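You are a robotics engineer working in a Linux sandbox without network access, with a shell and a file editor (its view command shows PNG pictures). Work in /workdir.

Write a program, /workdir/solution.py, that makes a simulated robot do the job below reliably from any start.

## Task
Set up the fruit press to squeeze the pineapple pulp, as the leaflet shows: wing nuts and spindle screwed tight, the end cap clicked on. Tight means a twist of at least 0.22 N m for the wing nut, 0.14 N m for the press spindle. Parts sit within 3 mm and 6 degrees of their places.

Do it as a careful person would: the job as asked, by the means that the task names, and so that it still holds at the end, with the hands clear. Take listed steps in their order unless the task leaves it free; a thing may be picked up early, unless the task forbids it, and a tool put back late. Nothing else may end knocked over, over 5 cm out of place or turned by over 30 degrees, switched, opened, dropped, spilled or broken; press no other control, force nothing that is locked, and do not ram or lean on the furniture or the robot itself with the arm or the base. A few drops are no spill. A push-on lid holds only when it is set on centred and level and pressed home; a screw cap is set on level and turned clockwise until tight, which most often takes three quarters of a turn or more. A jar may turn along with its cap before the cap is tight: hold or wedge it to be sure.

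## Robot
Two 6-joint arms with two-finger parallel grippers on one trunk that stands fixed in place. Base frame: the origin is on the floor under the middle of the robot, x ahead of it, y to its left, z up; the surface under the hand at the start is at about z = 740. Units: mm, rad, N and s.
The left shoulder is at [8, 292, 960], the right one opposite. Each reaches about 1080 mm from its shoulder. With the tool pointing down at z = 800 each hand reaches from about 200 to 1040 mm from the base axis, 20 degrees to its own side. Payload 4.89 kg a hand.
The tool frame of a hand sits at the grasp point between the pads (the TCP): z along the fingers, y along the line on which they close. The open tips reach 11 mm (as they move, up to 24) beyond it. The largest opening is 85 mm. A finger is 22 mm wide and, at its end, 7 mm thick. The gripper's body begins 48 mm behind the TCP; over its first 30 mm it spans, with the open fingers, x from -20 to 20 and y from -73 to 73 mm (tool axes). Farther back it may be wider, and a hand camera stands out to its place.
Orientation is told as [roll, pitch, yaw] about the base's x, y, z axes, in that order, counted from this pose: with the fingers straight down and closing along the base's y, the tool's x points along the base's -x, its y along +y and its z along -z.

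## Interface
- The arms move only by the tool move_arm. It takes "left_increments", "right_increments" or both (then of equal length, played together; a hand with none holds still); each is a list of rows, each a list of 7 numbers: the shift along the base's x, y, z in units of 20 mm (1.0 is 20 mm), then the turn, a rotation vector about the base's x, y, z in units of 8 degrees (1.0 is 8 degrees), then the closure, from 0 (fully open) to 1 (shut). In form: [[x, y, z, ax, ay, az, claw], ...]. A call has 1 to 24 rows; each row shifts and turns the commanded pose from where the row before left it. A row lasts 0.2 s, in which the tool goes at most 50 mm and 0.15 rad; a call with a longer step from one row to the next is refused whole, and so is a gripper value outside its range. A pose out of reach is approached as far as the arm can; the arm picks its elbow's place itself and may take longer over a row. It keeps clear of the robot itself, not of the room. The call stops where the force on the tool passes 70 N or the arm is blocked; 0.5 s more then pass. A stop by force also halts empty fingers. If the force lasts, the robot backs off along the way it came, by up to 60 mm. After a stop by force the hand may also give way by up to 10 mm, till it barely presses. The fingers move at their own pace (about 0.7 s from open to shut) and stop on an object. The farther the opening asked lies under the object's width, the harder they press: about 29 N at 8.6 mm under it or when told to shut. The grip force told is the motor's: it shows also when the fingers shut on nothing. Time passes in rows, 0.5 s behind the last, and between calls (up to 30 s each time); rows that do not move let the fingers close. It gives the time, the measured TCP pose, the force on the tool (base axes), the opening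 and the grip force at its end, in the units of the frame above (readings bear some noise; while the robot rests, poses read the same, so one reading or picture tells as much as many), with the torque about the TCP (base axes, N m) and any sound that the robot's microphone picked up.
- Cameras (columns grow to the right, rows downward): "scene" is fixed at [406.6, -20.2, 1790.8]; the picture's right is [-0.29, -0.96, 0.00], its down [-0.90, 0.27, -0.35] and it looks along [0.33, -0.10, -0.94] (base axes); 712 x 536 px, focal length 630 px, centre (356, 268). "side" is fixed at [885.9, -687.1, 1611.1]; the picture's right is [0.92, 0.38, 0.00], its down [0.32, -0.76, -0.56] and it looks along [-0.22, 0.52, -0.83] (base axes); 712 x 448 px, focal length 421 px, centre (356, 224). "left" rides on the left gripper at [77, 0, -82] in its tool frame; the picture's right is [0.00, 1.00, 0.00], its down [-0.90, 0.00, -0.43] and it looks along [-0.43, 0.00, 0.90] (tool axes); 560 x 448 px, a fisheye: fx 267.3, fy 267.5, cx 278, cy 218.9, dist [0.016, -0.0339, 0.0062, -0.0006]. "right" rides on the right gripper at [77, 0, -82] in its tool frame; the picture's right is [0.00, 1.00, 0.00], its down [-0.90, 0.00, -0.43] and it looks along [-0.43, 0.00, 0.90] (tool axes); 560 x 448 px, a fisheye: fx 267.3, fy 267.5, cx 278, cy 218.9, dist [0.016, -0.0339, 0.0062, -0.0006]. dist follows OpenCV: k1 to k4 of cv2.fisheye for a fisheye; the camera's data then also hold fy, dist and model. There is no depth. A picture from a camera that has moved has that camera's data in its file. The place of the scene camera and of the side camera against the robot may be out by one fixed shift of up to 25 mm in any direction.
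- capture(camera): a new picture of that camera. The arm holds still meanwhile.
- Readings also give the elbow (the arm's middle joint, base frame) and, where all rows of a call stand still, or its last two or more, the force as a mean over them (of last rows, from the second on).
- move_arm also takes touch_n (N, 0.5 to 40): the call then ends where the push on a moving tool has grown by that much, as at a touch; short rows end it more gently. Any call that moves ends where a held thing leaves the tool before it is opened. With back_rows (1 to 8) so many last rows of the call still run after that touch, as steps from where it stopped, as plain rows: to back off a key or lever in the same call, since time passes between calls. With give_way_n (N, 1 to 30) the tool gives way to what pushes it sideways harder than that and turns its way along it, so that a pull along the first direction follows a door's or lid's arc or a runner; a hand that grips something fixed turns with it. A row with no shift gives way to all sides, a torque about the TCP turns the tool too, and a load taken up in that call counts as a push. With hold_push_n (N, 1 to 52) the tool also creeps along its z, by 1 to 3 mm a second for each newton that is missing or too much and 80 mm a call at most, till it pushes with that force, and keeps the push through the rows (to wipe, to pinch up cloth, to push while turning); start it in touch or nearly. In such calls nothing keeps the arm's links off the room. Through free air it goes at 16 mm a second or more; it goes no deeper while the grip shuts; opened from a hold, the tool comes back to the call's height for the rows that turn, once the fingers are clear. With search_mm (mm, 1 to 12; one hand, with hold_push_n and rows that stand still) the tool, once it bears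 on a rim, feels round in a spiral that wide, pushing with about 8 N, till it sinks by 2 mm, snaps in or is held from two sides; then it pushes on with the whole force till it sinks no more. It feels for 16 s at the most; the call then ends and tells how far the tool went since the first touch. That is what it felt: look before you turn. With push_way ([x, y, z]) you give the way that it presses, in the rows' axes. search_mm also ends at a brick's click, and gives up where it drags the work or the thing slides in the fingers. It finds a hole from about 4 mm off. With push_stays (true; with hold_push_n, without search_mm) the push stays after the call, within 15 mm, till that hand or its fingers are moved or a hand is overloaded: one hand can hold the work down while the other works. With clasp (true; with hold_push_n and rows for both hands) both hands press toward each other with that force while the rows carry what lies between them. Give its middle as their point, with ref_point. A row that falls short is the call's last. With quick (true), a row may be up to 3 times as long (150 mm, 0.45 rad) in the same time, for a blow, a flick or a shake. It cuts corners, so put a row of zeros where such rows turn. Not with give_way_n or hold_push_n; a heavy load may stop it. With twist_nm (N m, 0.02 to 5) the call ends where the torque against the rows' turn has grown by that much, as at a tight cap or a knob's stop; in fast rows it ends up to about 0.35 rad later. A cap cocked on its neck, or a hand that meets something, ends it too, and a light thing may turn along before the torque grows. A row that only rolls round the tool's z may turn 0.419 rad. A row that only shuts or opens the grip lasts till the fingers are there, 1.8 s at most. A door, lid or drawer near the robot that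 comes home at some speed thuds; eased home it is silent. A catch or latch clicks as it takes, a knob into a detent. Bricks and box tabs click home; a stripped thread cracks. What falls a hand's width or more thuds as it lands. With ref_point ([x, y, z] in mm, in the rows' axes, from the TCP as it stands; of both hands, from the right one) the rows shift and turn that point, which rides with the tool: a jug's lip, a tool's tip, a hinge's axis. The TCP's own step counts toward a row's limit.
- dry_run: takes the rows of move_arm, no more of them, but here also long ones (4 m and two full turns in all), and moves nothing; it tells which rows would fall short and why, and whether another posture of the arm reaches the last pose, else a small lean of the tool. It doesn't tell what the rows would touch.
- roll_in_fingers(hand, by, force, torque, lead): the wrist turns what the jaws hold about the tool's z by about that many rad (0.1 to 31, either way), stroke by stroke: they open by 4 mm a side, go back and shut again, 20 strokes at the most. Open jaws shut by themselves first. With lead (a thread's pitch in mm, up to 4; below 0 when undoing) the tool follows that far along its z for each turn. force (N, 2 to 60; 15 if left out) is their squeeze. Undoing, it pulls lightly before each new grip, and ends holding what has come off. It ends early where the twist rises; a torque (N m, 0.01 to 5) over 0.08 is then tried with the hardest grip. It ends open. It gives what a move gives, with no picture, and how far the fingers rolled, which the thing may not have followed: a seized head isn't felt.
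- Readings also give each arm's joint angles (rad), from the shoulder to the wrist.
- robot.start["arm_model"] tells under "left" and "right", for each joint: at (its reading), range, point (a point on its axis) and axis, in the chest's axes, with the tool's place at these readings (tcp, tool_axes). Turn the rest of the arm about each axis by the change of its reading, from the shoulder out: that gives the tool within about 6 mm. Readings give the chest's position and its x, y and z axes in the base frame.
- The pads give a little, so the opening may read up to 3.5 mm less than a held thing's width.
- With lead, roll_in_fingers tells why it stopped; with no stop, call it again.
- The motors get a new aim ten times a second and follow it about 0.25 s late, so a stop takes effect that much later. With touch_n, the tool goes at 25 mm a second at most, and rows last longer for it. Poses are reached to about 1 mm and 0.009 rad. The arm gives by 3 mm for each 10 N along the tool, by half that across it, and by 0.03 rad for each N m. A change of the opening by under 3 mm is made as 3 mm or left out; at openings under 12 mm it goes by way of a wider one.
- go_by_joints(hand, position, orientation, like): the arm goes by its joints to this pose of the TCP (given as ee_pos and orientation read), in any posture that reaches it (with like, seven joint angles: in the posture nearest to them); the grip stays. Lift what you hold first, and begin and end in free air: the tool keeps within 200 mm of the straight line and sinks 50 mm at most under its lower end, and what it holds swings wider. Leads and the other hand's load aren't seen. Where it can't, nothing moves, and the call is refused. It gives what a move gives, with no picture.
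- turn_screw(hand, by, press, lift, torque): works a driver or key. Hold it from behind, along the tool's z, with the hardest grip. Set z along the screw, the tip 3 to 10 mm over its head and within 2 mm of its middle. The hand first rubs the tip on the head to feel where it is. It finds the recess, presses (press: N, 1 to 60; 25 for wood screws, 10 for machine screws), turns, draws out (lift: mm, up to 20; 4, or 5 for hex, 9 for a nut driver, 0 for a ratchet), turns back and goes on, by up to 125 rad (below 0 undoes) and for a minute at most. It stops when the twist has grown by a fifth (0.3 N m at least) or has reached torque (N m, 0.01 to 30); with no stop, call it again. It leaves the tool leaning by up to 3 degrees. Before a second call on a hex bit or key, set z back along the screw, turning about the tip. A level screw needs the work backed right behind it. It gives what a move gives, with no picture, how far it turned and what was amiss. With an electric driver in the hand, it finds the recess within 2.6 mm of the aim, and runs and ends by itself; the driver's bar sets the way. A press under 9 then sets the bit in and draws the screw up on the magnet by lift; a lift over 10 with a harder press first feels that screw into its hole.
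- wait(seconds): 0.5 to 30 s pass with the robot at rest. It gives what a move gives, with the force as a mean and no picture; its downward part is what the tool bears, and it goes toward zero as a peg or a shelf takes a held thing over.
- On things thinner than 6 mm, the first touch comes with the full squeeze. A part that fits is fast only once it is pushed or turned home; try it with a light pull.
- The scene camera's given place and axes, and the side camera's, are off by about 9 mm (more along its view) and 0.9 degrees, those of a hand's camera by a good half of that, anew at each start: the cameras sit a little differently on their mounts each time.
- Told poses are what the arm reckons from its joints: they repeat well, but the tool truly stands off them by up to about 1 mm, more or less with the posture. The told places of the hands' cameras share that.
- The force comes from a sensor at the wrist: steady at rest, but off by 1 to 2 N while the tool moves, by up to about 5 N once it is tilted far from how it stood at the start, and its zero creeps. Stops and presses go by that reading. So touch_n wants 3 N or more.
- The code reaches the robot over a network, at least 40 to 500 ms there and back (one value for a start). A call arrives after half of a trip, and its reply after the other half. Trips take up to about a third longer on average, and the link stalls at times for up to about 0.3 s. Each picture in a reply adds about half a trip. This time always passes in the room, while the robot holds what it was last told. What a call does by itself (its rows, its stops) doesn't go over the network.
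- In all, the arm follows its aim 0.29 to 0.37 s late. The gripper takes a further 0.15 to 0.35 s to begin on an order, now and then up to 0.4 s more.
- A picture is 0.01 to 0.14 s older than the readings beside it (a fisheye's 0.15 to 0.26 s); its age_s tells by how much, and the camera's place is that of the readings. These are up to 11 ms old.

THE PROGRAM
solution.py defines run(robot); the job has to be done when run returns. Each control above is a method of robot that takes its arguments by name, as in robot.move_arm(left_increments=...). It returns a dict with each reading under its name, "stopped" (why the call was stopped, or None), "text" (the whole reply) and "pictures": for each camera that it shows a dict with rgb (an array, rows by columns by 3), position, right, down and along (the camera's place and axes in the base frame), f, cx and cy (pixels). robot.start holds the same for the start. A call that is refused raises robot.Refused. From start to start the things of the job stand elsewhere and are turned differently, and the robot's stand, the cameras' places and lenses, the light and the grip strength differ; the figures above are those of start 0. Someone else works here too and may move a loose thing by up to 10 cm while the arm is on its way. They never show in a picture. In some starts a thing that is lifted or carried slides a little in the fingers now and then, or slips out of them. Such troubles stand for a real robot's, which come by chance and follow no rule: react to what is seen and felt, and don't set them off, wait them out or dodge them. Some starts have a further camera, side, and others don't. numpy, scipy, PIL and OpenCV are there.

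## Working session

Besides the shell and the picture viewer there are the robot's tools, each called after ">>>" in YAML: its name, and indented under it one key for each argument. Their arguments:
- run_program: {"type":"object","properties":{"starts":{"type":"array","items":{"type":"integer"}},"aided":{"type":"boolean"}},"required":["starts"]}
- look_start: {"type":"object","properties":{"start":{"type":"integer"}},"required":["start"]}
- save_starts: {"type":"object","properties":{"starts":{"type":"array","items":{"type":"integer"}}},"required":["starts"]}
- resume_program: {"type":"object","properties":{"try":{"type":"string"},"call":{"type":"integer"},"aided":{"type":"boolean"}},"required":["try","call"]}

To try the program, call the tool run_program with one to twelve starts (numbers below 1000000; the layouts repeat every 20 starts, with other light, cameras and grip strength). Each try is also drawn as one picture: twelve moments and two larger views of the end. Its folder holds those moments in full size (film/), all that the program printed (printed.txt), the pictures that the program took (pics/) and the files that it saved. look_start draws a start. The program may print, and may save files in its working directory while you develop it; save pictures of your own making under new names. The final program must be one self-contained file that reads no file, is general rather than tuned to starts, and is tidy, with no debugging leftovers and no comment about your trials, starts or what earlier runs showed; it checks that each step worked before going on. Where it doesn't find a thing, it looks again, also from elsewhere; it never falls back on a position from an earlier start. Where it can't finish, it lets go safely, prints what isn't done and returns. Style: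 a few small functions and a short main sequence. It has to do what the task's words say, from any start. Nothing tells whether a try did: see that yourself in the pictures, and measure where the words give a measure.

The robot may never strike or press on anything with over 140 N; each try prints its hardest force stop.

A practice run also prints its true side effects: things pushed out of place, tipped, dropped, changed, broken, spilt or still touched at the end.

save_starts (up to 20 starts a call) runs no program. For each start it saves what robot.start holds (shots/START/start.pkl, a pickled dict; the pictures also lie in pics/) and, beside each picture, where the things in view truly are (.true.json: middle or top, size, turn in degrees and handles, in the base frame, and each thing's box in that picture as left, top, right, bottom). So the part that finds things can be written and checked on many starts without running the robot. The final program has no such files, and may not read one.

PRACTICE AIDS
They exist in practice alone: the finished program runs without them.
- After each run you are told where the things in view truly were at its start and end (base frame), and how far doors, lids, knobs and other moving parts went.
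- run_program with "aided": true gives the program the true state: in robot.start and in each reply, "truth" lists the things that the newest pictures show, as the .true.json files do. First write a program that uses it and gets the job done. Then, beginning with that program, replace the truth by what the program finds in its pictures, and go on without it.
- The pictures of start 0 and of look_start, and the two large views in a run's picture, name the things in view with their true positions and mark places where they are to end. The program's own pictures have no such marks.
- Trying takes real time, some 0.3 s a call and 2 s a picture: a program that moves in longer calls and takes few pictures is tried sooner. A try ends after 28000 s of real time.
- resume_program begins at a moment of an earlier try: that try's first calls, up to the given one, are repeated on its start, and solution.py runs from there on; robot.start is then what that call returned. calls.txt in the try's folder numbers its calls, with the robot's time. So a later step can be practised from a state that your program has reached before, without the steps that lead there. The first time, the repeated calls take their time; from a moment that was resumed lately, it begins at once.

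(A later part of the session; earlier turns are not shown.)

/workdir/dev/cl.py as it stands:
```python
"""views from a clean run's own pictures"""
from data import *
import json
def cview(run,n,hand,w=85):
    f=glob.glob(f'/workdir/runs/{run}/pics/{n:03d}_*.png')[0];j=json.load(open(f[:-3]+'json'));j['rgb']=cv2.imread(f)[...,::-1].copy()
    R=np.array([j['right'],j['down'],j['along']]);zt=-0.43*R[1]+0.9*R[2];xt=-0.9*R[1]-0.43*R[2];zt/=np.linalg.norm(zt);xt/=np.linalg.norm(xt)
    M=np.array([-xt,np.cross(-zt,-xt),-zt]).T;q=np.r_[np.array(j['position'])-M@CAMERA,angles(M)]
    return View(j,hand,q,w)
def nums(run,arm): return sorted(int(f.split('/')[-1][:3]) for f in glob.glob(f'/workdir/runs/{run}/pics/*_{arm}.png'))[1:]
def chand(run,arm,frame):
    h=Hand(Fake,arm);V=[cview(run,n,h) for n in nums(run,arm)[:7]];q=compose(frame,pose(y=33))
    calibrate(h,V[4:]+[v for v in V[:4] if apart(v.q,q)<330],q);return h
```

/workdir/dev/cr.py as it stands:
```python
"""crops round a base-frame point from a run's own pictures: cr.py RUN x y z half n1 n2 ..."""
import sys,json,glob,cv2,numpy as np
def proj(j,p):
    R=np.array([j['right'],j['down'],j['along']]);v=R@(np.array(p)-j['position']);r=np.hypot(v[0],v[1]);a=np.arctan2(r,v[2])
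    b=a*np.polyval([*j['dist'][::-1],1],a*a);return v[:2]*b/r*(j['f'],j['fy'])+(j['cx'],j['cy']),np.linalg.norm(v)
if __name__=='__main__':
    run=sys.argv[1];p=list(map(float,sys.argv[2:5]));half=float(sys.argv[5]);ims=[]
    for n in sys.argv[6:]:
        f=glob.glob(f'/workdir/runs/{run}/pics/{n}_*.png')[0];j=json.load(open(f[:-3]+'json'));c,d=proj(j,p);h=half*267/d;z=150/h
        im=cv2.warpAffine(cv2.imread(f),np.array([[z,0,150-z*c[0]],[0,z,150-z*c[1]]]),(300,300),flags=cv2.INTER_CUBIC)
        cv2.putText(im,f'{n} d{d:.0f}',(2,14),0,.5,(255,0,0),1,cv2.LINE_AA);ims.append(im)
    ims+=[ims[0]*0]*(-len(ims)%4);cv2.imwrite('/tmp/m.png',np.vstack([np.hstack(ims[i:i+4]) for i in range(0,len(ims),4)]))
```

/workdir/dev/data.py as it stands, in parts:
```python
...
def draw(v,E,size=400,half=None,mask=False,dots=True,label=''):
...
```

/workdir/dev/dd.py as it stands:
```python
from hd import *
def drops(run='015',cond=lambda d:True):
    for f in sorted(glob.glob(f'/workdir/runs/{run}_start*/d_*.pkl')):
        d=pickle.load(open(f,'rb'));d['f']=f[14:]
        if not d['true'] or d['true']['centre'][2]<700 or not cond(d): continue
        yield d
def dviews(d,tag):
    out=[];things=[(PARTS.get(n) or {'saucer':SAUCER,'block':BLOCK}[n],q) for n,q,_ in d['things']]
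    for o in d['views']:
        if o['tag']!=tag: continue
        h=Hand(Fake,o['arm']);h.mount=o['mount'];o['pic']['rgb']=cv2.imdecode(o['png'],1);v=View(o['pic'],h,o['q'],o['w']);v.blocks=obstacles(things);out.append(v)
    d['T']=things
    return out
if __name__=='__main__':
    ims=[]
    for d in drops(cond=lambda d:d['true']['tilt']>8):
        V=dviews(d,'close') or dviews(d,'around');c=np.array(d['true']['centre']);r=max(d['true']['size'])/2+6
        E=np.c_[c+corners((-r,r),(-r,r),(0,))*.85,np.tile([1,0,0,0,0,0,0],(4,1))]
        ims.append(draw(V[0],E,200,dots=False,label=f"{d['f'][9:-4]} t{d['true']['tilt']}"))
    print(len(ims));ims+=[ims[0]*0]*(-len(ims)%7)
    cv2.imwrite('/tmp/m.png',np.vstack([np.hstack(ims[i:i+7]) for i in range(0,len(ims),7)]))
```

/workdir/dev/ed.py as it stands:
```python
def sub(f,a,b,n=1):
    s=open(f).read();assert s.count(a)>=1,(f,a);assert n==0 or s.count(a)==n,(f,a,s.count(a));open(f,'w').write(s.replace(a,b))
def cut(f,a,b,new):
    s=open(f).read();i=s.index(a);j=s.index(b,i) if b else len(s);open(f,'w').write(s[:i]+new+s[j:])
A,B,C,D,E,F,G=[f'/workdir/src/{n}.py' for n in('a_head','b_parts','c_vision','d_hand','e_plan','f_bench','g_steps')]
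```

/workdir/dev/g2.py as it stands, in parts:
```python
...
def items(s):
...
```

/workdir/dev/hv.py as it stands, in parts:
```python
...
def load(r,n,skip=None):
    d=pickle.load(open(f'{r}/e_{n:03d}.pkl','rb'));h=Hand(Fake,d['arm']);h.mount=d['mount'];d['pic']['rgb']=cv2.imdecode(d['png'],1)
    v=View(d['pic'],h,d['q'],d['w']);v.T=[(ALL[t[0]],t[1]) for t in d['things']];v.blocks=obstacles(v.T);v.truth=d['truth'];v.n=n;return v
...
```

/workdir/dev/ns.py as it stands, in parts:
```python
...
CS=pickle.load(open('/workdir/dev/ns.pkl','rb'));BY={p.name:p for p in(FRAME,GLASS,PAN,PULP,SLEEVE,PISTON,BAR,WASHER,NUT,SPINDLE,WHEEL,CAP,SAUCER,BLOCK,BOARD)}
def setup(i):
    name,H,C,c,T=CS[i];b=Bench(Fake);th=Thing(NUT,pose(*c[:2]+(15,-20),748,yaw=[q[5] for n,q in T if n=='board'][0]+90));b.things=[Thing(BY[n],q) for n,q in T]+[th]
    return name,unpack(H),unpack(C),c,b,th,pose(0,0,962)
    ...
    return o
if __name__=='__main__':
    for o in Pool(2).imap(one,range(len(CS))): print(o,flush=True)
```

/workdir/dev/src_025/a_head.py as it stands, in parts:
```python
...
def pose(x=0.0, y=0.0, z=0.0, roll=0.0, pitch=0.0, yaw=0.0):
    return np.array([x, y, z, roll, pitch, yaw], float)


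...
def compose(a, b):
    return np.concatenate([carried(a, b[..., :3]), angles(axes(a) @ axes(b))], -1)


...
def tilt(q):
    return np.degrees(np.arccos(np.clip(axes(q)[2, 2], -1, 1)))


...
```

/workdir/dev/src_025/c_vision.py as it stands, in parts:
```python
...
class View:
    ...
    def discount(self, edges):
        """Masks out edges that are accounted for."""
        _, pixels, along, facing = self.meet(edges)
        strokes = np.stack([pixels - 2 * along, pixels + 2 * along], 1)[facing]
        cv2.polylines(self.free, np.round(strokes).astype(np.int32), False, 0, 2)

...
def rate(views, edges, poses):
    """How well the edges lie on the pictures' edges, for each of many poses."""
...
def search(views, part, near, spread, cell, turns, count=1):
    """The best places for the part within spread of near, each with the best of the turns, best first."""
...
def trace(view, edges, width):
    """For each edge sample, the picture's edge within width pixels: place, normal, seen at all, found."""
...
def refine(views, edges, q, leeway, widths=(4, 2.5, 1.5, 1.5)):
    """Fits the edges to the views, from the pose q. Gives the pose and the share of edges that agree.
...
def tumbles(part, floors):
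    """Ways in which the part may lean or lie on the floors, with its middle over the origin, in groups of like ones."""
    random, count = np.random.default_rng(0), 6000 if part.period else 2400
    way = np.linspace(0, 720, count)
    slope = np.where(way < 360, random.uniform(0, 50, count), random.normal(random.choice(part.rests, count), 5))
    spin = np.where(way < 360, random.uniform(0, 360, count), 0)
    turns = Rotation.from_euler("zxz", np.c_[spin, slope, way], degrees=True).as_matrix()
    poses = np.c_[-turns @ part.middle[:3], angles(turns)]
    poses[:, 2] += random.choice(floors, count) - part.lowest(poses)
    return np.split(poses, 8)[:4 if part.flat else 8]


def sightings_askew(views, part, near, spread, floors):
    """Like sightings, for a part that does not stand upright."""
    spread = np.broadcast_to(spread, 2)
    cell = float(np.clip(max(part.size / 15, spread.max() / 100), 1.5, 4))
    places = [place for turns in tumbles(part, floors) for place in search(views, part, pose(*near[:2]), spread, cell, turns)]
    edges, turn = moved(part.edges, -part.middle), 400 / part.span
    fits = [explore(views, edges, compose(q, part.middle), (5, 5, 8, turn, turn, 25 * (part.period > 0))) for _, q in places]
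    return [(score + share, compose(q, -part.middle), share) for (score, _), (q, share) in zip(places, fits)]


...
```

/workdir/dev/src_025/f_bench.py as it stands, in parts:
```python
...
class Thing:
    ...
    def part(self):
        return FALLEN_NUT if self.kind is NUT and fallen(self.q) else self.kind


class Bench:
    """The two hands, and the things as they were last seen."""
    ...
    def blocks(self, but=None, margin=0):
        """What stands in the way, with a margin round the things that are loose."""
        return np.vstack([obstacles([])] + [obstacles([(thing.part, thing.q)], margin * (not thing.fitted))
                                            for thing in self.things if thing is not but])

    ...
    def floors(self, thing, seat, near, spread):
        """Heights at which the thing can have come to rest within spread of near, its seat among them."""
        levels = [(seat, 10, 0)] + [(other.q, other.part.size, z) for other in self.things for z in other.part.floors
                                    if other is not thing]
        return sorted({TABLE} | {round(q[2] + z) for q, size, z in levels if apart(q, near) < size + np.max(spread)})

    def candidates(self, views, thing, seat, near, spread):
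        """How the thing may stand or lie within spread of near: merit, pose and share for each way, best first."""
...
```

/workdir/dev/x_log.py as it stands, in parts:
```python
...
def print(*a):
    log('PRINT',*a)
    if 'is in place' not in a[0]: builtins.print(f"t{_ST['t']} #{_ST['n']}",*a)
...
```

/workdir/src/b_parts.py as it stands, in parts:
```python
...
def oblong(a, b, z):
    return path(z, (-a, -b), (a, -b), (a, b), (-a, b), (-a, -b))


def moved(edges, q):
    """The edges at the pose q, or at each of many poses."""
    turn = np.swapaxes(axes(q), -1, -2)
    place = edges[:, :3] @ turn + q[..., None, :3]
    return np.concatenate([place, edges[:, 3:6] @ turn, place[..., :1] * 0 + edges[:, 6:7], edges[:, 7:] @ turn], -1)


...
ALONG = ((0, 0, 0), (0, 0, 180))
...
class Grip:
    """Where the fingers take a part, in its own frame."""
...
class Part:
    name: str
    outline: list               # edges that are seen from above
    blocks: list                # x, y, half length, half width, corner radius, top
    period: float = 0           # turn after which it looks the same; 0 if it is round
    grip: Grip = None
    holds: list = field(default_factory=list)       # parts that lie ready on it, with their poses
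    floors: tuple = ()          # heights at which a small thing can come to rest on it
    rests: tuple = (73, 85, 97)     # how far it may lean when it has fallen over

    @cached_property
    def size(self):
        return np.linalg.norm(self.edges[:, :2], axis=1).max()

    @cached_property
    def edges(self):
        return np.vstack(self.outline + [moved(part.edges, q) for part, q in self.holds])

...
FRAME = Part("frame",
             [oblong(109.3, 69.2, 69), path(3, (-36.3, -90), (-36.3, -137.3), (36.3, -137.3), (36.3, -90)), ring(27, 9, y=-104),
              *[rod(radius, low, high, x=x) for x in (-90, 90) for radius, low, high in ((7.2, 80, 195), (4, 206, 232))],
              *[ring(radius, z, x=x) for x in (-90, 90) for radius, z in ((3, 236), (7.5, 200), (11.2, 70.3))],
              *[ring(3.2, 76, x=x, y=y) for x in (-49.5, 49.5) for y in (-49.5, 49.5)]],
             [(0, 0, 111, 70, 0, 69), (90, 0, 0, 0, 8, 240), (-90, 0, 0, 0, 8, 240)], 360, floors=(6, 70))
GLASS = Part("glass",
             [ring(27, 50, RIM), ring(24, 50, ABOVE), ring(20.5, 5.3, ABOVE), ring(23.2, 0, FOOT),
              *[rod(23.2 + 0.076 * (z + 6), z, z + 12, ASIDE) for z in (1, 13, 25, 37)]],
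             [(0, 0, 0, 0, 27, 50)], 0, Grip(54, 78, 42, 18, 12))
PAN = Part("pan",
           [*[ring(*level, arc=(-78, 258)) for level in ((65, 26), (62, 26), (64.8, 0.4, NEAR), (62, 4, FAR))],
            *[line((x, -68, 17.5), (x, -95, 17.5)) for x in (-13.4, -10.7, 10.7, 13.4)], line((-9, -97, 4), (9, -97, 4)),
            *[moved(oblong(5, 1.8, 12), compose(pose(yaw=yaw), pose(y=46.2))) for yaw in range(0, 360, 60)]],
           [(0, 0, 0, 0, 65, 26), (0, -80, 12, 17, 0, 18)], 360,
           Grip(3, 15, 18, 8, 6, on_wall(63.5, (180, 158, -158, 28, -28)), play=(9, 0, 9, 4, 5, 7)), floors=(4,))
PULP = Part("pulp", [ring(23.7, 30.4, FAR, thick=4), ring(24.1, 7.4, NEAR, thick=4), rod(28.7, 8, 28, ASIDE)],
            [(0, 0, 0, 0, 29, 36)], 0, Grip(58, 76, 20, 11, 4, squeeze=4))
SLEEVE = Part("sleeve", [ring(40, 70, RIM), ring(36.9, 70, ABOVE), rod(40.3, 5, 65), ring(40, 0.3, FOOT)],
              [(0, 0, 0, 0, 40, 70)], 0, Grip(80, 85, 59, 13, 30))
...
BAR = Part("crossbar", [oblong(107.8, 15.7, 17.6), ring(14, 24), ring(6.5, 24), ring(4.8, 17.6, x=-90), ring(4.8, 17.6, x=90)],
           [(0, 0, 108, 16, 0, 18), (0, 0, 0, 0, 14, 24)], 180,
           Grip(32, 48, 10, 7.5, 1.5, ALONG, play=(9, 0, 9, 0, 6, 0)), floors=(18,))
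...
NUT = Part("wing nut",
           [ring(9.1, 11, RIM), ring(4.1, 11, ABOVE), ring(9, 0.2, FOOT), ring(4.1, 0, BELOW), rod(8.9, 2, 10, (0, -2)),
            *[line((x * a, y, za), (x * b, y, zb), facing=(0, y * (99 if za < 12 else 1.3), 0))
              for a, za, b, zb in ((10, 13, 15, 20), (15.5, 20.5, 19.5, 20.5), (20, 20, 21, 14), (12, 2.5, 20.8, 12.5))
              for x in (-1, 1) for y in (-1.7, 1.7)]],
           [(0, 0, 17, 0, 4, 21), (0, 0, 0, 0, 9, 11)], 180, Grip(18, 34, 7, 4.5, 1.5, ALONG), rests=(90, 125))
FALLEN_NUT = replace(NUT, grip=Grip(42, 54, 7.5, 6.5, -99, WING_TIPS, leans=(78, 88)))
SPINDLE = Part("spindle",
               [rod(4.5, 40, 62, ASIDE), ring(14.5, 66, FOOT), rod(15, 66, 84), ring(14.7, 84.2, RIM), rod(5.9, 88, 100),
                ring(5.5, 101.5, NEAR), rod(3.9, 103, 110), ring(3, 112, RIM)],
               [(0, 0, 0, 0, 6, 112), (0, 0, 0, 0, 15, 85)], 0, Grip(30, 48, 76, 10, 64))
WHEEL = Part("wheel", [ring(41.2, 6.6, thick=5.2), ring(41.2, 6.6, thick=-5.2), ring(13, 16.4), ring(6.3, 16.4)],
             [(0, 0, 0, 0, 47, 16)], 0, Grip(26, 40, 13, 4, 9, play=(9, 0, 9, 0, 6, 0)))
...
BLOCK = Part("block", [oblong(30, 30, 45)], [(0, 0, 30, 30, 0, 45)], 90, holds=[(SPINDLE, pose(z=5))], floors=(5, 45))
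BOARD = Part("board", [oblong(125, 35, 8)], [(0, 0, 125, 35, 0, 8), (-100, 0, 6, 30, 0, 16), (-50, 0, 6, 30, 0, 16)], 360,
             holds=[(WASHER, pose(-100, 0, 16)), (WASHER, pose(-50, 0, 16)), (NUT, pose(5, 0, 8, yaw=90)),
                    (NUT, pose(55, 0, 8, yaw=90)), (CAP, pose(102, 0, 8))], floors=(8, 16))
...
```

```bash
cd /workdir/dev && export OMP_NUM_THREADS=1 && python3 - <<'E'
from ed import *
sub(B,"    rests: tuple = (73, 85, 97)     # how far it may lean when it has fallen over\n",
      "    rests: tuple = ((73, 0), (85, 0), (97, 0))      # when it has fallen over: its lean, and its turn about its axis\n")
sub(B,"Grip(18, 34, 7, 4.5, 1.5, ALONG), rests=(90, 125))","Grip(18, 34, 7, 4.5, 1.5, ALONG),\n           rests=((90, 18), (90, -18), (125, 0)))")
cut(C,"    way = np.linspace(0, 720, count)","    poses = np.c_[-turns",
'''    way = np.linspace(0, 720, count)[:, None]
    leaning = random.uniform(0, (50, 360), (count, 2))
    lying = random.normal(random.choice(part.rests, count), (4, 3))
    slope, spin = np.where(way < 360, leaning, lying).T
    turns = Rotation.from_euler("zxz", np.c_[spin, slope, way], degrees=True).as_matrix()
''')
E
sed -n '/^def tumbles/,/^def locate/p' ../src/c_vision.py | head -16; time timeout 570 python3 ns.py ac
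```

```text
def tumbles(part, floors):
    """Ways in which the part may lean or lie on the floors, with its middle over the origin, in groups of like ones."""
    random, count = np.random.default_rng(0), 6000 if part.period else 2400
    way = np.linspace(0, 720, count)[:, None]
    leaning = random.uniform(0, (50, 360), (count, 2))
    lying = random.normal(random.choice(part.rests, count), (4, 3))
    slope, spin = np.where(way < 360, leaning, lying).T
    turns = Rotation.from_euler("zxz", np.c_[spin, slope, way], degrees=True).as_matrix()
    poses = np.c_[-turns @ part.middle[:3], angles(turns)]
    poses[:, 2] += random.choice(floors, count) - part.lowest(poses)
    return np.split(poses, 8)[:4 if part.flat else 8]


def sightings_askew(views, part, near, spread, floors):
    """Like sightings, for a part that does not stand upright."""
    spread = np.broadcast_to(spread, 2)
0/48 t90      | OK  true .99/.61 t 93 false .69/.37 t 87 d17 | OK  true .93/.57 t 94 false .66/.42 t 90 d6
0/210 t90     | OK  true .83/.51 t 90 false .71/.39 t 88 d17 | OK  true .83/.51 t 90 false .60/.40 t 29 d16
12/48 t90     | OK  true .91/.59 t 93 false .69/.35 t 88 d19 | OK  true .95/.62 t 92 false .73/.41 t 83 d15
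12/178 t125   | OK  true .98/.59 t123 false .75/.38 t 96 d15 | OK  true .96/.60 t123 false .70/.36 t102 d16
12/236 t90    | OK  true 1.04/.63 t 91 false .62/.30 t 94 d19 | OK  true 1.00/.62 t 91 false .69/.37 t 81 d17
17/48 t90     | OK  true 1.03/.65 t 93 false .64/.41 t  0 d17 | OK  true .91/.59 t 93 false .68/.45 t 78 d12
17/180 t125   | OK  true .97/.51 t123 false .69/.44 t 85 d27 | OK  true .90/.51 t123 false .66/.41 t 94 d26
17/252 t125   | OK  true .98/.56 t121 false .68/.42 t 93 d16 | ok? true .85/.47 t123 false .63/.34 t118 d27
3/48 t90      | OK  true .95/.57 t 91 false .77/.47 t 93 d13 | OK  true .95/.56 t 92 false .65/.39 t 90 d14
3/168 t125    | OK  true .90/.58 t124 false .66/.48 t 50 d10 | OK  true .86/.58 t125 false .69/.38 t113 d25
5/48 t90      | OK  true .90/.51 t 93 false .71/.41 t 92 d13 | OK  true .89/.57 t 91 false .72/.43 t 87 d16
5/214 t90     | OK  true .98/.59 t 91 false .61/.33 t 87 d21 | OK  true .99/.62 t 91 false .65/.45 t 28 d13
9/48 t90      | OK  true 1.07/.67 t 90 false .63/.34 t 79 d10 | OK  true 1.05/.67 t 90 false .65/.48 t 34 d15
9/165 t90     | OK  true .89/.51 t 88 false .73/.43 t 66 d10 | OK  true .92/.53 t 89 false .65/.35 t115 d8
0/d_08 t0     | OK  true 1.14/.71 t  0 false .78/.40 t  0 d9 | OK  true 1.20/.79 t  0 false .71/.45 t  0 d8
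0/d_09 t43    | OK  true .86/.68 t 45 false .68/.42 t 93 d10 | OK  true .83/.65 t 43 false .63/.38 t112 d26
1/d_09 t125   | OK  true 1.04/.69 t123 false .66/.44 t100 d27 | OK  true .98/.65 t123 false .76/.48 t 78 d14
10/d_09 t127  | OK  true 1.06/.68 t125 false .63/.43 t 45 d6 | BAD true    --        false .75/.40 t 88 d10
13/d_09 t90   | OK  true .90/.56 t 90 false .74/.43 t 93 d12 | BAD true    --        false .77/.46 t 88 d10
3/d_08 t125   | OK  true 1.08/.70 t123 false .81/.51 t 87 d10 | OK  true 1.10/.73 t126 false .95/.66 t 84 d9
5/d_08 t125   | OK  true 1.11/.63 t125 false .66/.39 t 95 d22 | OK  true 1.01/.60 t125 false .70/.44 t 90 d16
7/d_08 t0     | OK  true 1.08/.67 t  0 false .76/.41 t  0 d9 | OK  true 1.25/.81 t  0 false .72/.45 t115 d22
7/d_09 t0     | OK  true 1.07/.65 t  0 false .75/.45 t  0 d8 | OK  true 1.17/.74 t  0 false .74/.48 t  0 d8
58            | OK  true .82/.54 t 91 false .63/.33 t 94 d19 | OK  true .81/.55 t 91 false .66/.36 t 80 d17
121           | BAD true .64/.34 t 85 false .81/.43 t 87 d17 | OK  true .78/.51 t 91 false .76/.43 t 87 d18
107           | OK  true 1.11/.66 t125 false .72/.38 t 89 d16 | OK  true 1.05/.65 t124 false .62/.38 t 81 d18
real	6m9.580s
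user	12m2.278s
sys	0m1.022s
```

```bash
cd /workdir/dev && export OMP_NUM_THREADS=1 && cat > ns2.py <<'E'
from ns import *
def one(a):
    i,mode=a;cv2.setNumThreads(1);name,H,C,c,b,th,seat=setup(i);V=C+H if mode=='a' else C;near=pose(*np.mean([v.q[:2] for v in C],0))
    for v,o in product(V,b.things[:-1]): v.discount(moved(np.vstack(o.part.outline),o.q))
    fl=b.floors(th,seat,near,22);o=f'{name} {mode} {fl}'
    for turns in tumbles(NUT,fl)[4:]:
        P=search(V,NUT,near,np.array([22,22]),1.5,turns,3);R=rate(V,NUT.edges,np.array([q for _,q in P]))
        o+='\n   '+' | '.join(f'{s:.2f} r{r:.2f} d{np.linalg.norm(compose(q,NUT.middle)[:3]-c):2.0f} {q[3:].round()}' for (s,q),r in zip(P,R))
    return o
if __name__=='__main__':
    N=[c[0] for c in CS]
    for o in Pool(2).imap(one,[(N.index('121'),'a'),(N.index('121'),'c'),(N.index('10/d_09 t127'),'c'),(N.index('13/d_09 t90'),'c')]): print(o,flush=True)
E
time python3 ns2.py
```

```text
121 a [740.0, 748, 756]
   0.32 r0.25 d21 [87. 16. 86.] | 0.24 r0.20 d35 [87. 19. 85.] | 0.23 r0.24 d10 [ 94. -14.  72.]
   0.38 r0.33 d18 [ 89. -17. 122.] | 0.29 r0.27 d 1 [ 88. -19. 169.] | 0.29 r0.22 d23 [88. 18. 90.]
   0.29 r0.26 d 3 [  87.   16. -102.] | 0.26 r0.19 d16 [  93.   18. -176.] | 0.22 r0.14 d12 [  92.   23. -108.]
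   0.29 r0.22 d 6 [ 85.  18. -91.] | 0.23 r0.12 d16 [ 95.  16. -62.] | 0.18 r0.16 d19 [ 87. -17. -55.]
121 c [740.0, 748, 756]
   0.26 r0.12 d27 [92. 16. 89.] | 0.25 r0.12 d38 [93. 12. 87.] | 0.21 r0.14 d14 [ 97. -12.  79.]
   0.33 r0.24 d18 [ 90. -11. 119.] | 0.31 r0.45 d 1 [ 91. -18. 173.] | 0.26 r0.14 d35 [ 87. -15.  98.]
   0.27 r0.15 d 2 [ 128.    1. -176.] | 0.23 r0.14 d15 [  81.   16. -179.] | 0.17 r0.07 d15 [  89.  -18. -151.]
   0.26 r0.14 d 4 [ 84. -15. -88.] | 0.20 r0.09 d16 [ 87.  14. -60.] | 0.18 r0.11 d19 [131.   1. -35.]
10/d_09 t127 c [740.0, 748, 756]
   0.34 r0.26 d 7 [ 84. -19.  43.] | 0.30 r0.17 d14 [ 88. -18.  79.] | 0.24 r0.15 d15 [ 90. -14.  14.]
   0.27 r0.18 d13 [88. 18. 93.] | 0.24 r0.24 d 6 [ 90.  18. 111.] | 0.19 r0.10 d27 [ 90. -15. 158.]
   0.23 r0.12 d22 [  84.   17. -150.] | 0.23 r0.01 d 9 [  88.   13. -104.] | 0.23 r0.07 d10 [ 95.  20. -99.]
   0.24 r0.15 d 9 [ 99.  14. -55.] | 0.21 r0.07 d17 [94. 23. -3.] | 0.20 r0.04 d 8 [ 87. -20. -56.]
13/d_09 t90 c [740.0, 748, 756]
   0.33 r0.15 d18 [ 95. -18.  55.] | 0.31 r0.27 d 1 [ 95. -20.  29.] | 0.29 r0.15 d28 [ 88. -16.  89.]
   0.30 r0.24 d 9 [ 89.  17. 100.] | 0.29 r0.13 d28 [ 97. -16.  89.] | 0.27 r0.15 d20 [ 92. -13.  92.]
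   0.23 r0.10 d23 [  90.   19. -173.] | 0.19 r0.04 d24 [  91.   16. -175.] | 0.19 r0.18 d 9 [ 88.  17. -98.]
   0.26 r0.19 d10 [ 94. -17. -66.] | 0.23 r0.09 d 7 [ 94. -15. -12.] | 0.21 r0.16 d20 [ 86. -18. -13.]
real	0m2.797s
user	0m4.216s
sys	0m0.301s
```

```bash
cd /workdir/dev && export OMP_NUM_THREADS=1 && python3 - <<'E'
from ed import *
sub(C,"    places = [place for turns in tumbles(part, floors) for place in search(views, part, pose(*near[:2]), spread, cell, turns)]\n",
"    places = [place for turns in tumbles(part, floors)\n              for place in search(views, part, pose(*near[:2]), spread, cell, turns, 2)]\n")
E
cat v6.py; (timeout 1500 python3 ns.py ha > /tmp/ns_ha.txt 2>&1 &) ; python3 cr.py 025_start121 566 -245 756 75 365 367 369 392 397 402 408 419
```

```text
from data import *
import sys,time
from multiprocessing import Pool
M=pickle.load(open('mounts_best.pkl','rb'))
_r=refine
import sol
def one(s):
    cv2.setNumThreads(1)
    D=data(s);H=hands();o=f'{s:2d}';t0=time.time()
    for n,h in H.items(): h.mount=M[s][n]
    ds=[d for d in D if d['tag'] in('survey','calib')];V=views(ds,H,lambda d:1);T=alltruth(ds)
    for part,tp in[(GLASS,GLASS),(PAN,PAN),(SAUCER,PULP),(SLEEVE,SLEEVE),(PISTON,PISTON),(BAR,BAR),(BOARD,BOARD),(BLOCK,SPINDLE),(WHEEL,WHEEL)]:
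        got=[]
        def rf(*a): r=_r(*a);got.append(r);return r
        sol.refine=rf
        x=locate(V,part,pose(690,-50,TABLE),(350,620),least=0);q=[q for p,q in T if p is tp]
        if not q: q=[q for p,q in alltruth(D) if p is tp]
        ok=lambda x:apart(x,q[0])<8 and abs(wrap(x[5]-q[0][5],part.period or 1))<8
        o+=f' {part.name[:3]} '+('' if ok(x) else 'XXX')+f"{max([s for x,s in got if ok(x)],default=0):.2f}/{max([s for x,s in got if not ok(x)],default=0):.2f}".replace('0.','.')
    return o+f' {time.time()-t0:.0f}s'
if __name__=='__main__':
    for o in Pool(2).imap(one,range(20)): print(o,flush=True)
```

View /tmp/m.png

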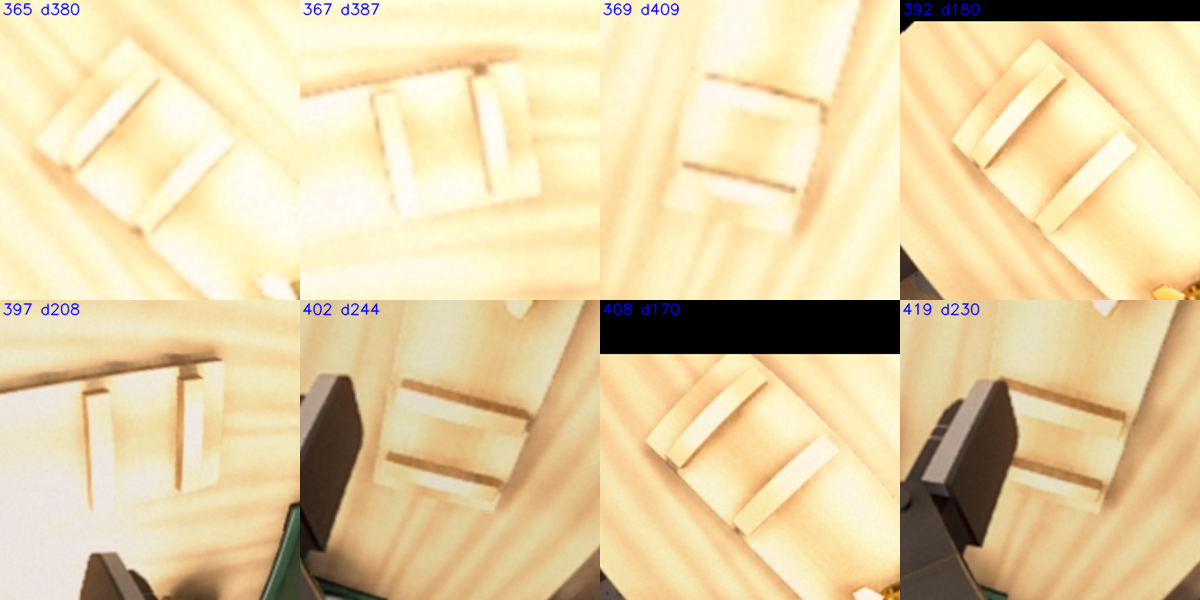

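```bash
cd /workdir/dev && export OMP_NUM_THREADS=1 && cat > rb.py <<'E'
from ns import *
i=[c[0] for c in CS].index('121');name,H,C,c,b,th,seat=setup(i);B=refine(C+H,oblong(125,35,8),b.things[0].q,(3,3,0,0,0,2));print(B);B=B[0]
R=[]
for a,l,z in product((4,4.5,5,5.5,6),(29,30,31,32),(15,16,17)):
    E=np.vstack([moved(oblong(a,l,z),pose(x)) for x in(-100,-50)]);R.append((round(refine(C,E,B,(.5,.5,0,0,0,.3),(1.5,1.5))[1],2),a,l,z))
R.sort(reverse=True);print(R[:8]);_,a,l,z=R[0];E=np.vstack([moved(oblong(a,l,z),pose(x)) for x in(-100,-50)])
cv2.imwrite('/tmp/m.png',np.hstack([draw(v,moved(E,B),400) for v in C]))
E
python3 rb.py; cat /tmp/ns_ha.txt
```

```text
(array([ 572.4, -320.8,  740. ,    0. ,    0. ,  -84.5]), np.float64(0.7485515643105446))
[(np.float64(0.86), 5.5, 30, 16), (np.float64(0.86), 5.5, 30, 15), (np.float64(0.85), 5.5, 29, 16), (np.float64(0.84), 6, 30, 16), (np.float64(0.84), 6, 30, 15), (np.float64(0.83), 5.5, 31, 16), (np.float64(0.82), 6, 31, 16), (np.float64(0.82), 5.5, 29, 15)]
```

View /tmp/m.png

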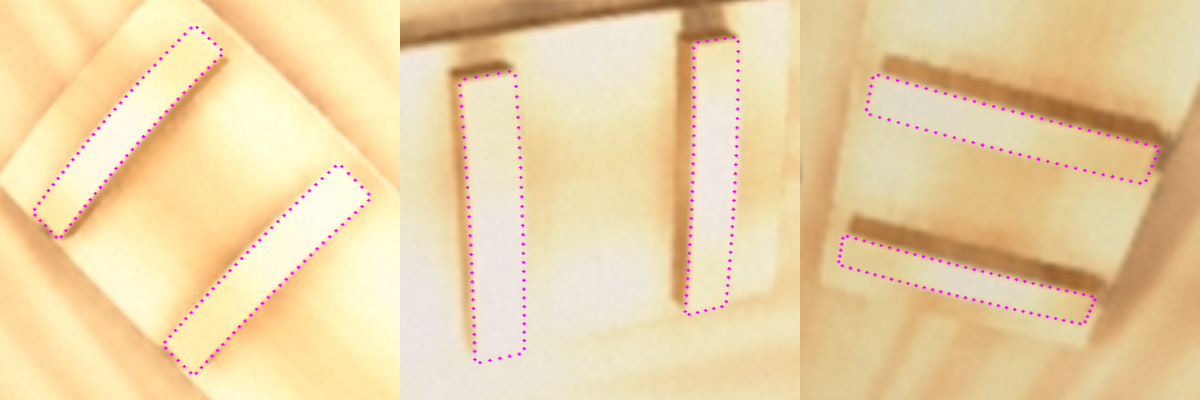

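```bash
cd /workdir/dev && export OMP_NUM_THREADS=1 && python3 - <<'E'
from ed import *
sub(B,'''BOARD = Part("board", [oblong(125, 35, 8)], [(0, 0, 125, 35, 0, 8), (-100, 0, 6, 30, 0, 16), (-50, 0, 6, 30, 0, 16)], 360,
''','''BOARD = Part("board", [oblong(125, 35, 8), *[moved(oblong(5.7, 30, 16), pose(x)) for x in (-100, -50)]],
             [(0, 0, 125, 35, 0, 8), (-100, 0, 6, 30, 0, 16), (-50, 0, 6, 30, 0, 16)], 360,
''')
E
cat layouts.py | head -20; python3 - <<'E'
import json,glob
for s in range(20):
    N={}
    for f in glob.glob(f'/workdir/shots/{s}/pics/*.true.json')+glob.glob(f'/workdir/shots/{s}/*.true.json'):
        j=json.load(open(f))
        for t in (j if isinstance(j,list) else j.get('things',[])): N[t['name']]=t
    print(s,[(n,t['centre'],t['size'],t['yaw'],t['foot_top_z']) for n,t in N.items() if t['centre'][0]>930 and n not in('juice pan','perforated sleeve')])
E
python3 - <<'E'
import json,glob,numpy as np
from scipy.spatial.transform import Rotation
for f in sorted(glob.glob('/workdir/runs/025_start118/pics/*.json'))[-48:-22]:
    n=int(f.split('/')[-1][:3])
    j=json.load(open(f));R=np.array([j['right'],j['down'],j['along']]);p=np.array(j['position'])
    zt=-0.43*R[1]+0.9*R[2];xt=-0.9*R[1]-0.43*R[2]
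    print(n,f[-9:-5][0],np.round(p-77*xt+82*zt).astype(int),end='; ')
E
```

```text
import json,glob,pickle,numpy as np
def truth(s):
    T={}
    for f in glob.glob(f'/workdir/shots/{s}/pics/*.true.json'):
        for t in json.load(open(f))['things']: T[(t['name'],tuple(t['centre']))]=t
    return list(T.values())
def slack(p,z,side):
    d=np.hypot(p[0]-60,p[1]-420*side); return np.hypot(np.sqrt(816**2-(z+242-960)**2)+100,134)-d
if __name__=='__main__':
  for s in range(20):
    T={t['name']:t for t in truth(s)};f=T['press frame'];a=np.radians(f['yaw']);ex=np.array([np.cos(a),np.sin(a)]);ey=np.array([-ex[1],ex[0]])
    c=np.array(f['centre'][:2])+34*ey
    o=f'{s:2d} axis {c.round()} '
    for side in(-1,1): o+=' | '+'RL'[side>0]+' '+' '.join(f'{v:5.0f}' for v in[slack(c,1047,side),slack(c+90*ex,1003,side),slack(c-90*ex,1003,side),slack(c-105*ey,840,side)])
    o+=' | Lpick '+' '.join(f"{slack(T[n]['centre'],z,1):5.0f}" for n,z in[('crossbar',790),('wing nut',790),('end cap',790),('press spindle',880),('hand wheel',790),('juice pan',790),('perforated sleeve',820)])
    o+=' | Rpick '+' '.join(f"{slack(T[n]['centre'],z,-1):5.0f}" for n,z in[('press spindle',880),('hand wheel',790)])
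    print(o)
0 []
1 []
2 []
3 []
4 []
5 []
6 []
7 []
8 []
9 []
10 []
11 []
12 []
13 []
14 []
15 []
16 []
17 []
18 []
19 []
67 l [816 157 774]; 73 l [ 733 -101 1039]; 75 l [ 773  -40 1039]; 78 l [ 784 -110  880]; 84 l [ 779 -107  904]; 86 l [ 724  -55 1040]; 90 l [665 158 832]; 94 l [666 160 773]; 98 l [ 743  -88 1039]; 100 l [ 690 -153 1040]; 103 l [ 725 -135  870]; 108 l [ 725 -135  897]; 110 l [ 738  -96 1039]; 113 l [900 -41 856]; 117 l [901 -40 799]; 128 i [ 818 -117 1040]; 130 i [ 846  -89 1040]; 132 i [ 807  -75 1040]; 137 i [ 881 -119  985]; 141 i [ 880 -118  986]; 144 i [ 880 -119  984]; 155 i [ 873 -163 1040]; 157 i [ 867 -148 1041]; 159 i [ 861 -126 1041]; 165 i [ 911 -117  880]; 171 i [ 910 -117  879]; 
```

View /workdir/runs/025_start118/film/08_430s.png

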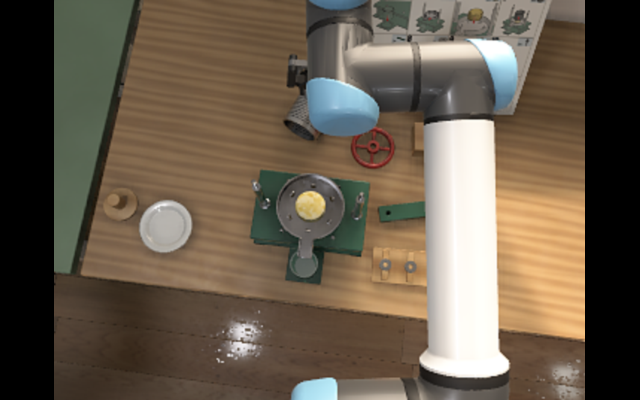

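```bash
cd /workdir && ls shots/18/pics; python3 - <<'E'
import cv2,json,numpy as np,glob
ims=[]
for s in range(20):
    f=glob.glob(f'/workdir/shots/{s}/pics/*scene.png')[0];j=json.load(open(f[:-3]+'json'));im=cv2.imread(f)
    R=np.array([j['right'],j['down'],j['along']])
    xs=np.arange(1300,800,-4.);ys=np.arange(640,-640,-4.);Y,X=np.meshgrid(ys,xs);P=np.dstack([X,Y,X*0+740])-j['position'];v=P@R.T
    uv=(v[...,:2]/v[...,2:]*j['f']+(j['cx'],j['cy'])).astype(np.float32);o=cv2.remap(im,uv,None,cv2.INTER_LINEAR)
    for x in(900,1000,1100): o[int((1300-x)/4),::4]=(255,0,255)
    cv2.putText(o,str(s),(2,14),0,.5,(255,255,0),1);ims.append(o)
cv2.imwrite('/tmp/m.png',np.vstack([np.hstack(ims[i:i+4]) for i in range(0,20,4)]))
E
cat /tmp/ns_ha.txt
```

```text
000_left.json
000_left.png
000_left.true.json
000_right.json
000_right.png
000_right.true.json
000_scene.json
000_scene.png
000_scene.true.json
000_side.json
000_side.png
000_side.true.json
```

View /tmp/m.png

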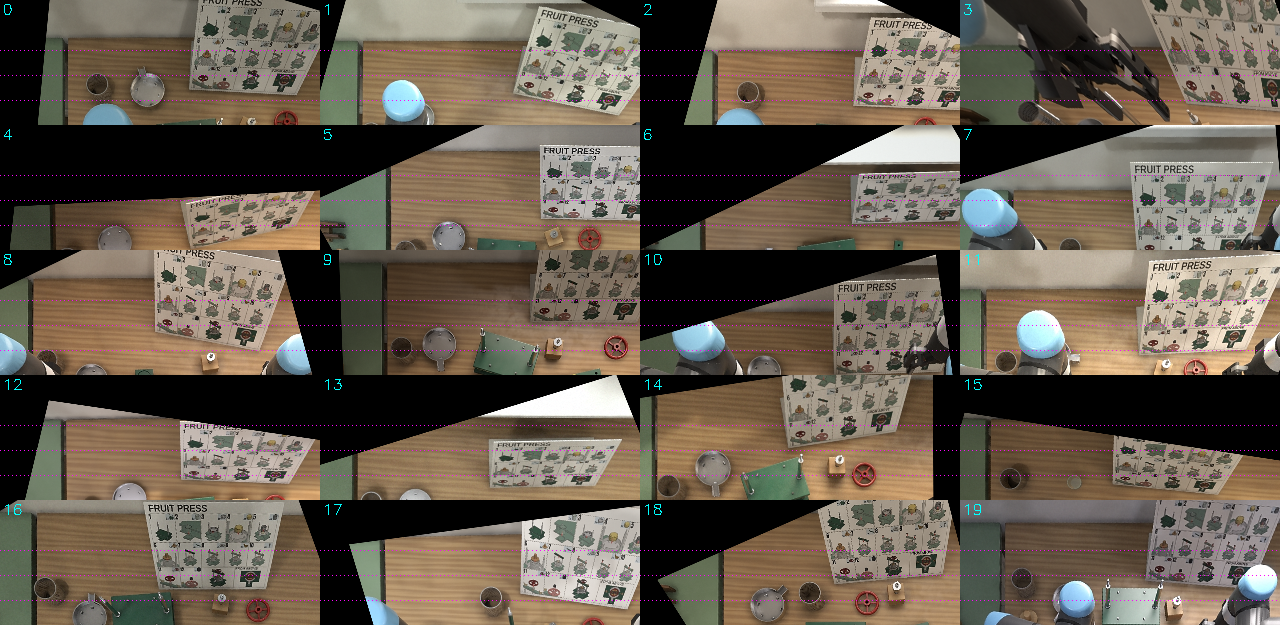

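```bash
cd /workdir/dev && python3 - <<'E'
import json,glob,numpy as np
for run,a,b in(('025_start118',113,420),('025_start112',100,190)):
  print(run)
  for f in sorted(glob.glob(f'/workdir/runs/{run}/pics/*.json')):
    n=int(f.split('/')[-1][:3])
    if not a<=n<=b: continue
    j=json.load(open(f));R=np.array([j['right'],j['down'],j['along']]);p=np.array(j['position'])
    zt=-0.43*R[1]+0.9*R[2];xt=-0.9*R[1]-0.43*R[2]
    print(n,f[-9:-5][0],np.round(p-77*xt+82*zt).astype(int),(f't{np.degrees(np.arccos(min(1,-zt[2]/np.linalg.norm(zt)))):.0f}' if zt[2]>-.99 else ''),end='; ')
  print()
E
python3 cr.py 025_start118 905 -105 779 90 113 128 137 141 144 165 171 176; cat /tmp/ns_ha.txt
```

```text
025_start118
113 l [900 -41 856] t15; 117 l [901 -40 799] t15; 128 i [ 818 -117 1040] ; 130 i [ 846  -89 1040] ; 132 i [ 807  -75 1040] ; 137 i [ 881 -119  985] ; 141 i [ 880 -118  986] ; 144 i [ 880 -119  984] ; 155 i [ 873 -163 1040] ; 157 i [ 867 -148 1041] ; 159 i [ 861 -126 1041] ; 165 i [ 911 -117  880] ; 171 i [ 910 -117  879] ; 176 i [ 911 -117  884] ; 182 i [ 930 -176  872] ; 188 i [ 930 -175  872] ; 193 i [ 929 -175  871] ; 199 i [903 -92 876] ; 205 i [901 -95 875] ; 210 i [905 -96 875] ; 221 i [ 873 -163 1040] ; 223 i [ 869 -149 1040] ; 225 i [ 860 -128 1040] ; 231 i [ 929 -198  880] ; 236 i [ 927 -198  880] ; 241 i [ 927 -199  879] ; 247 i [ 908 -109  885] ; 252 i [ 908 -111  884] ; 257 i [ 907 -111  885] ; 267 i [ 873 -163 1039] ; 269 i [ 869 -150 1040] ; 271 i [ 860 -127 1039] ; 277 i [ 909 -110  875] ; 282 i [ 909 -109  875] ; 287 i [ 910 -109  874] ; 
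025_start112
100 l [ 720 -120 1039] ; 102 l [ 755 -102  869] ; 108 l [ 754 -101  897] ; 110 l [ 764  -59 1039] ; 113 l [783 273 855] ; 117 l [783 272 798] ; 126 l [ 755   74 1062] ; 129 l [ 796   85 1061] ; 131 l [ 765  116 1061] ; 136 l [ 778  118 1049] ; 139 l [ 777  118 1050] ; 143 l [ 778  117 1050] ; 147 l [775 115 856] ; 151 l [774 114 799] ; 154 l [ 765  -50 1050] ; 157 l [ 716 -116 1051] ; 159 l [ 755 -102  930] ; 164 l [ 754 -102  928] ; 167 l [ 765  -59 1039] ; 169 l [599 293 848] ; 173 l [601 292 790] ; 177 l [ 770  -52 1042] ; 179 l [ 719 -119 1041] ; 181 l [ 755 -102  953] ; 186 l [ 756 -102  957] ; 189 l [ 765  -59 1039] ; 
```

View /tmp/m.png

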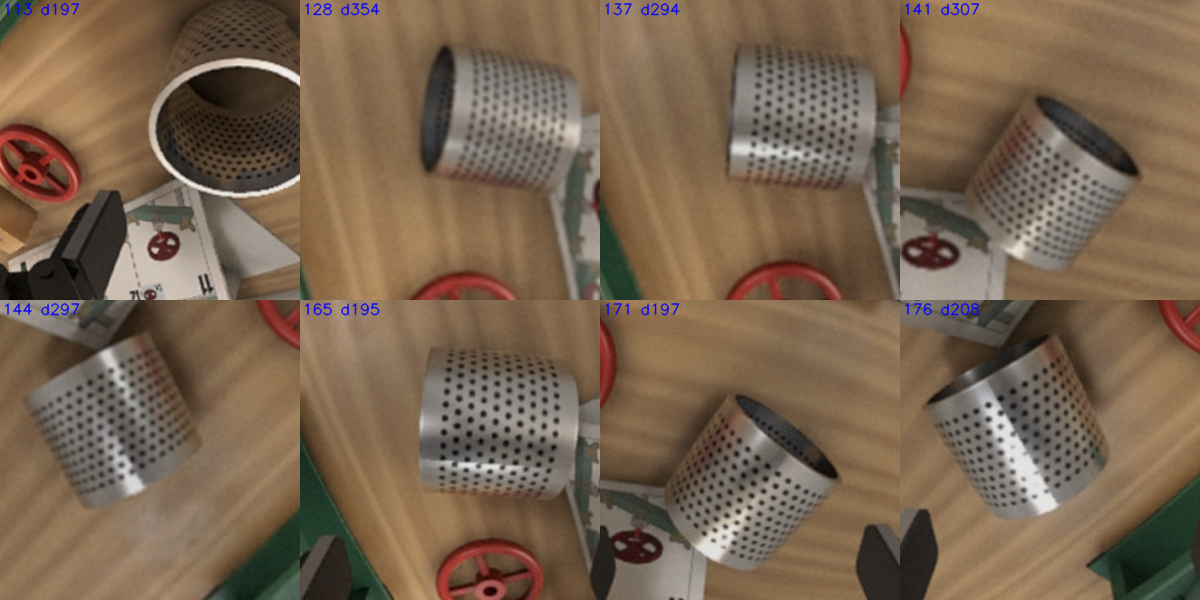

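```bash
cd /workdir/dev && export OMP_NUM_THREADS=1 && cat > sv.py <<'E'
from cl import *
np.set_printoptions(suppress=True,precision=1)
run='025_start118';h=chand(run,'right',pose(691,-135,740,yaw=-90));print(h.mount)
c=np.array([928,-101,779.]);F=compose(pose(691,-135,740,yaw=-90),pose(y=33))
def bench():
    b=Bench(Fake);th=Thing(SLEEVE,pose(900,-41,740));th.q=pose(823,-95,800)
    b.things=[Thing(FRAME,F,True),Thing(PAN,compose(F,pose(z=70)),True),Thing(PULP,compose(F,pose(z=74)),True),Thing(GLASS,compose(F,pose(0,-104,6)),True),Thing(WHEEL,pose(888,-245,740)),Thing(BLOCK,pose(913,-356,740,yaw=-84)),Thing(SPINDLE,pose(913,-356,745)),Thing(BAR,pose(770,-378,740,yaw=-76)),th]
    return b,th
def VV(b,*ns):
    V=[cview(run,n,h) for n in ns]
    for v in V: v.blocks=b.blocks(b.things[-1])
    return V
show=lambda F:print(*[f'{m:.2f}/{sh:.2f}{compose(q,SLEEVE.middle)[:3].round()}t{tilt(q):.0f}y{q[5]:.0f}' for m,q,sh in F[:5]])
if __name__=='__main__':
    b,th=bench();seat=compose(F,pose(z=74));H=VV(b,128,130,132);A=b.candidates(H,th,seat,th.q,140);show(A)
    C=VV(b,137,141,144);G=b.candidates(C+H,th,seat,pose(881,-119),22);show(G)
    C=VV(b,165,171,176);G2=b.candidates(C+H,th,seat,pose(911,-117),22);show(G2)
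    R=[refine(C+H,SLEEVE.edges,compose(pose(*c,90,0,y),-SLEEVE.middle),(4,4,4,5,5,0),(6,4,2.5,1.5,1.5)) for y in range(40,85,10)];q,s=max(R,key=lambda r:r[1]);print('true',compose(q,SLEEVE.middle),s,rate(C+H,SLEEVE.edges,q[None]))
    cv2.imwrite('/tmp/m.png',np.vstack([np.hstack([draw(v,moved(SLEEVE.edges,p)[trace(v,moved(SLEEVE.edges,p),1.5)[2]],300) for v in C+H[:1]]) for p in(q,G2[0][1])]))
E
time python3 sv.py; cat /tmp/ns_ha.txt
```

```text
[-2.8  2.7 11.5 -0.4  0.2  0.1]
1.16/0.78[ 928. -100.  781.]t90y-112 0.82/0.49[ 763. -150.  784.]t96y90 0.81/0.48[ 767. -158.  794.]t100y91 0.71/0.40[ 764. -171.  789.]t96y92 0.70/0.42[930. -92. 787.]t91y-109
0.43/0.25[859. -97. 783.]t97y-94 0.41/0.26[863. -95. 791.]t90y-95 0.39/0.22[ 902. -140.  860.]t72y73 0.39/0.20[ 862. -137.  795.]t71y-83 0.38/0.21[ 863. -141.  794.]t70y-90
0.95/0.62[ 929. -101.  780.]t90y-112 0.79/0.57[ 929. -101.  779.]t90y68 0.51/0.27[ 933. -118.  781.]t94y-30 0.46/0.23[ 922. -109.  779.]t91y153 0.44/0.26[ 919. -139.  778.]t91y-96
true [ 928.7 -100.6  779.3   89.9    0.    68. ] 0.5656041512231282 [0.5]
0/48 t90      rank [(0, 1)] | OK  true .99/.61 t 93 false .69/.41 t 87 d14
0/210 t90     rank [(1, 6)] | OK  true .83/.51 t 90 false .71/.39 t 88 d17
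12/48 t90     rank [(0, 0)] | OK  true .91/.59 t 93 false .73/.43 t 88 d12
12/178 t125   rank [(0, 14)] | OK  true .98/.59 t123 false .75/.38 t 96 d15
real	2m51.794s
user	1m49.699s
sys	0m0.234s
```

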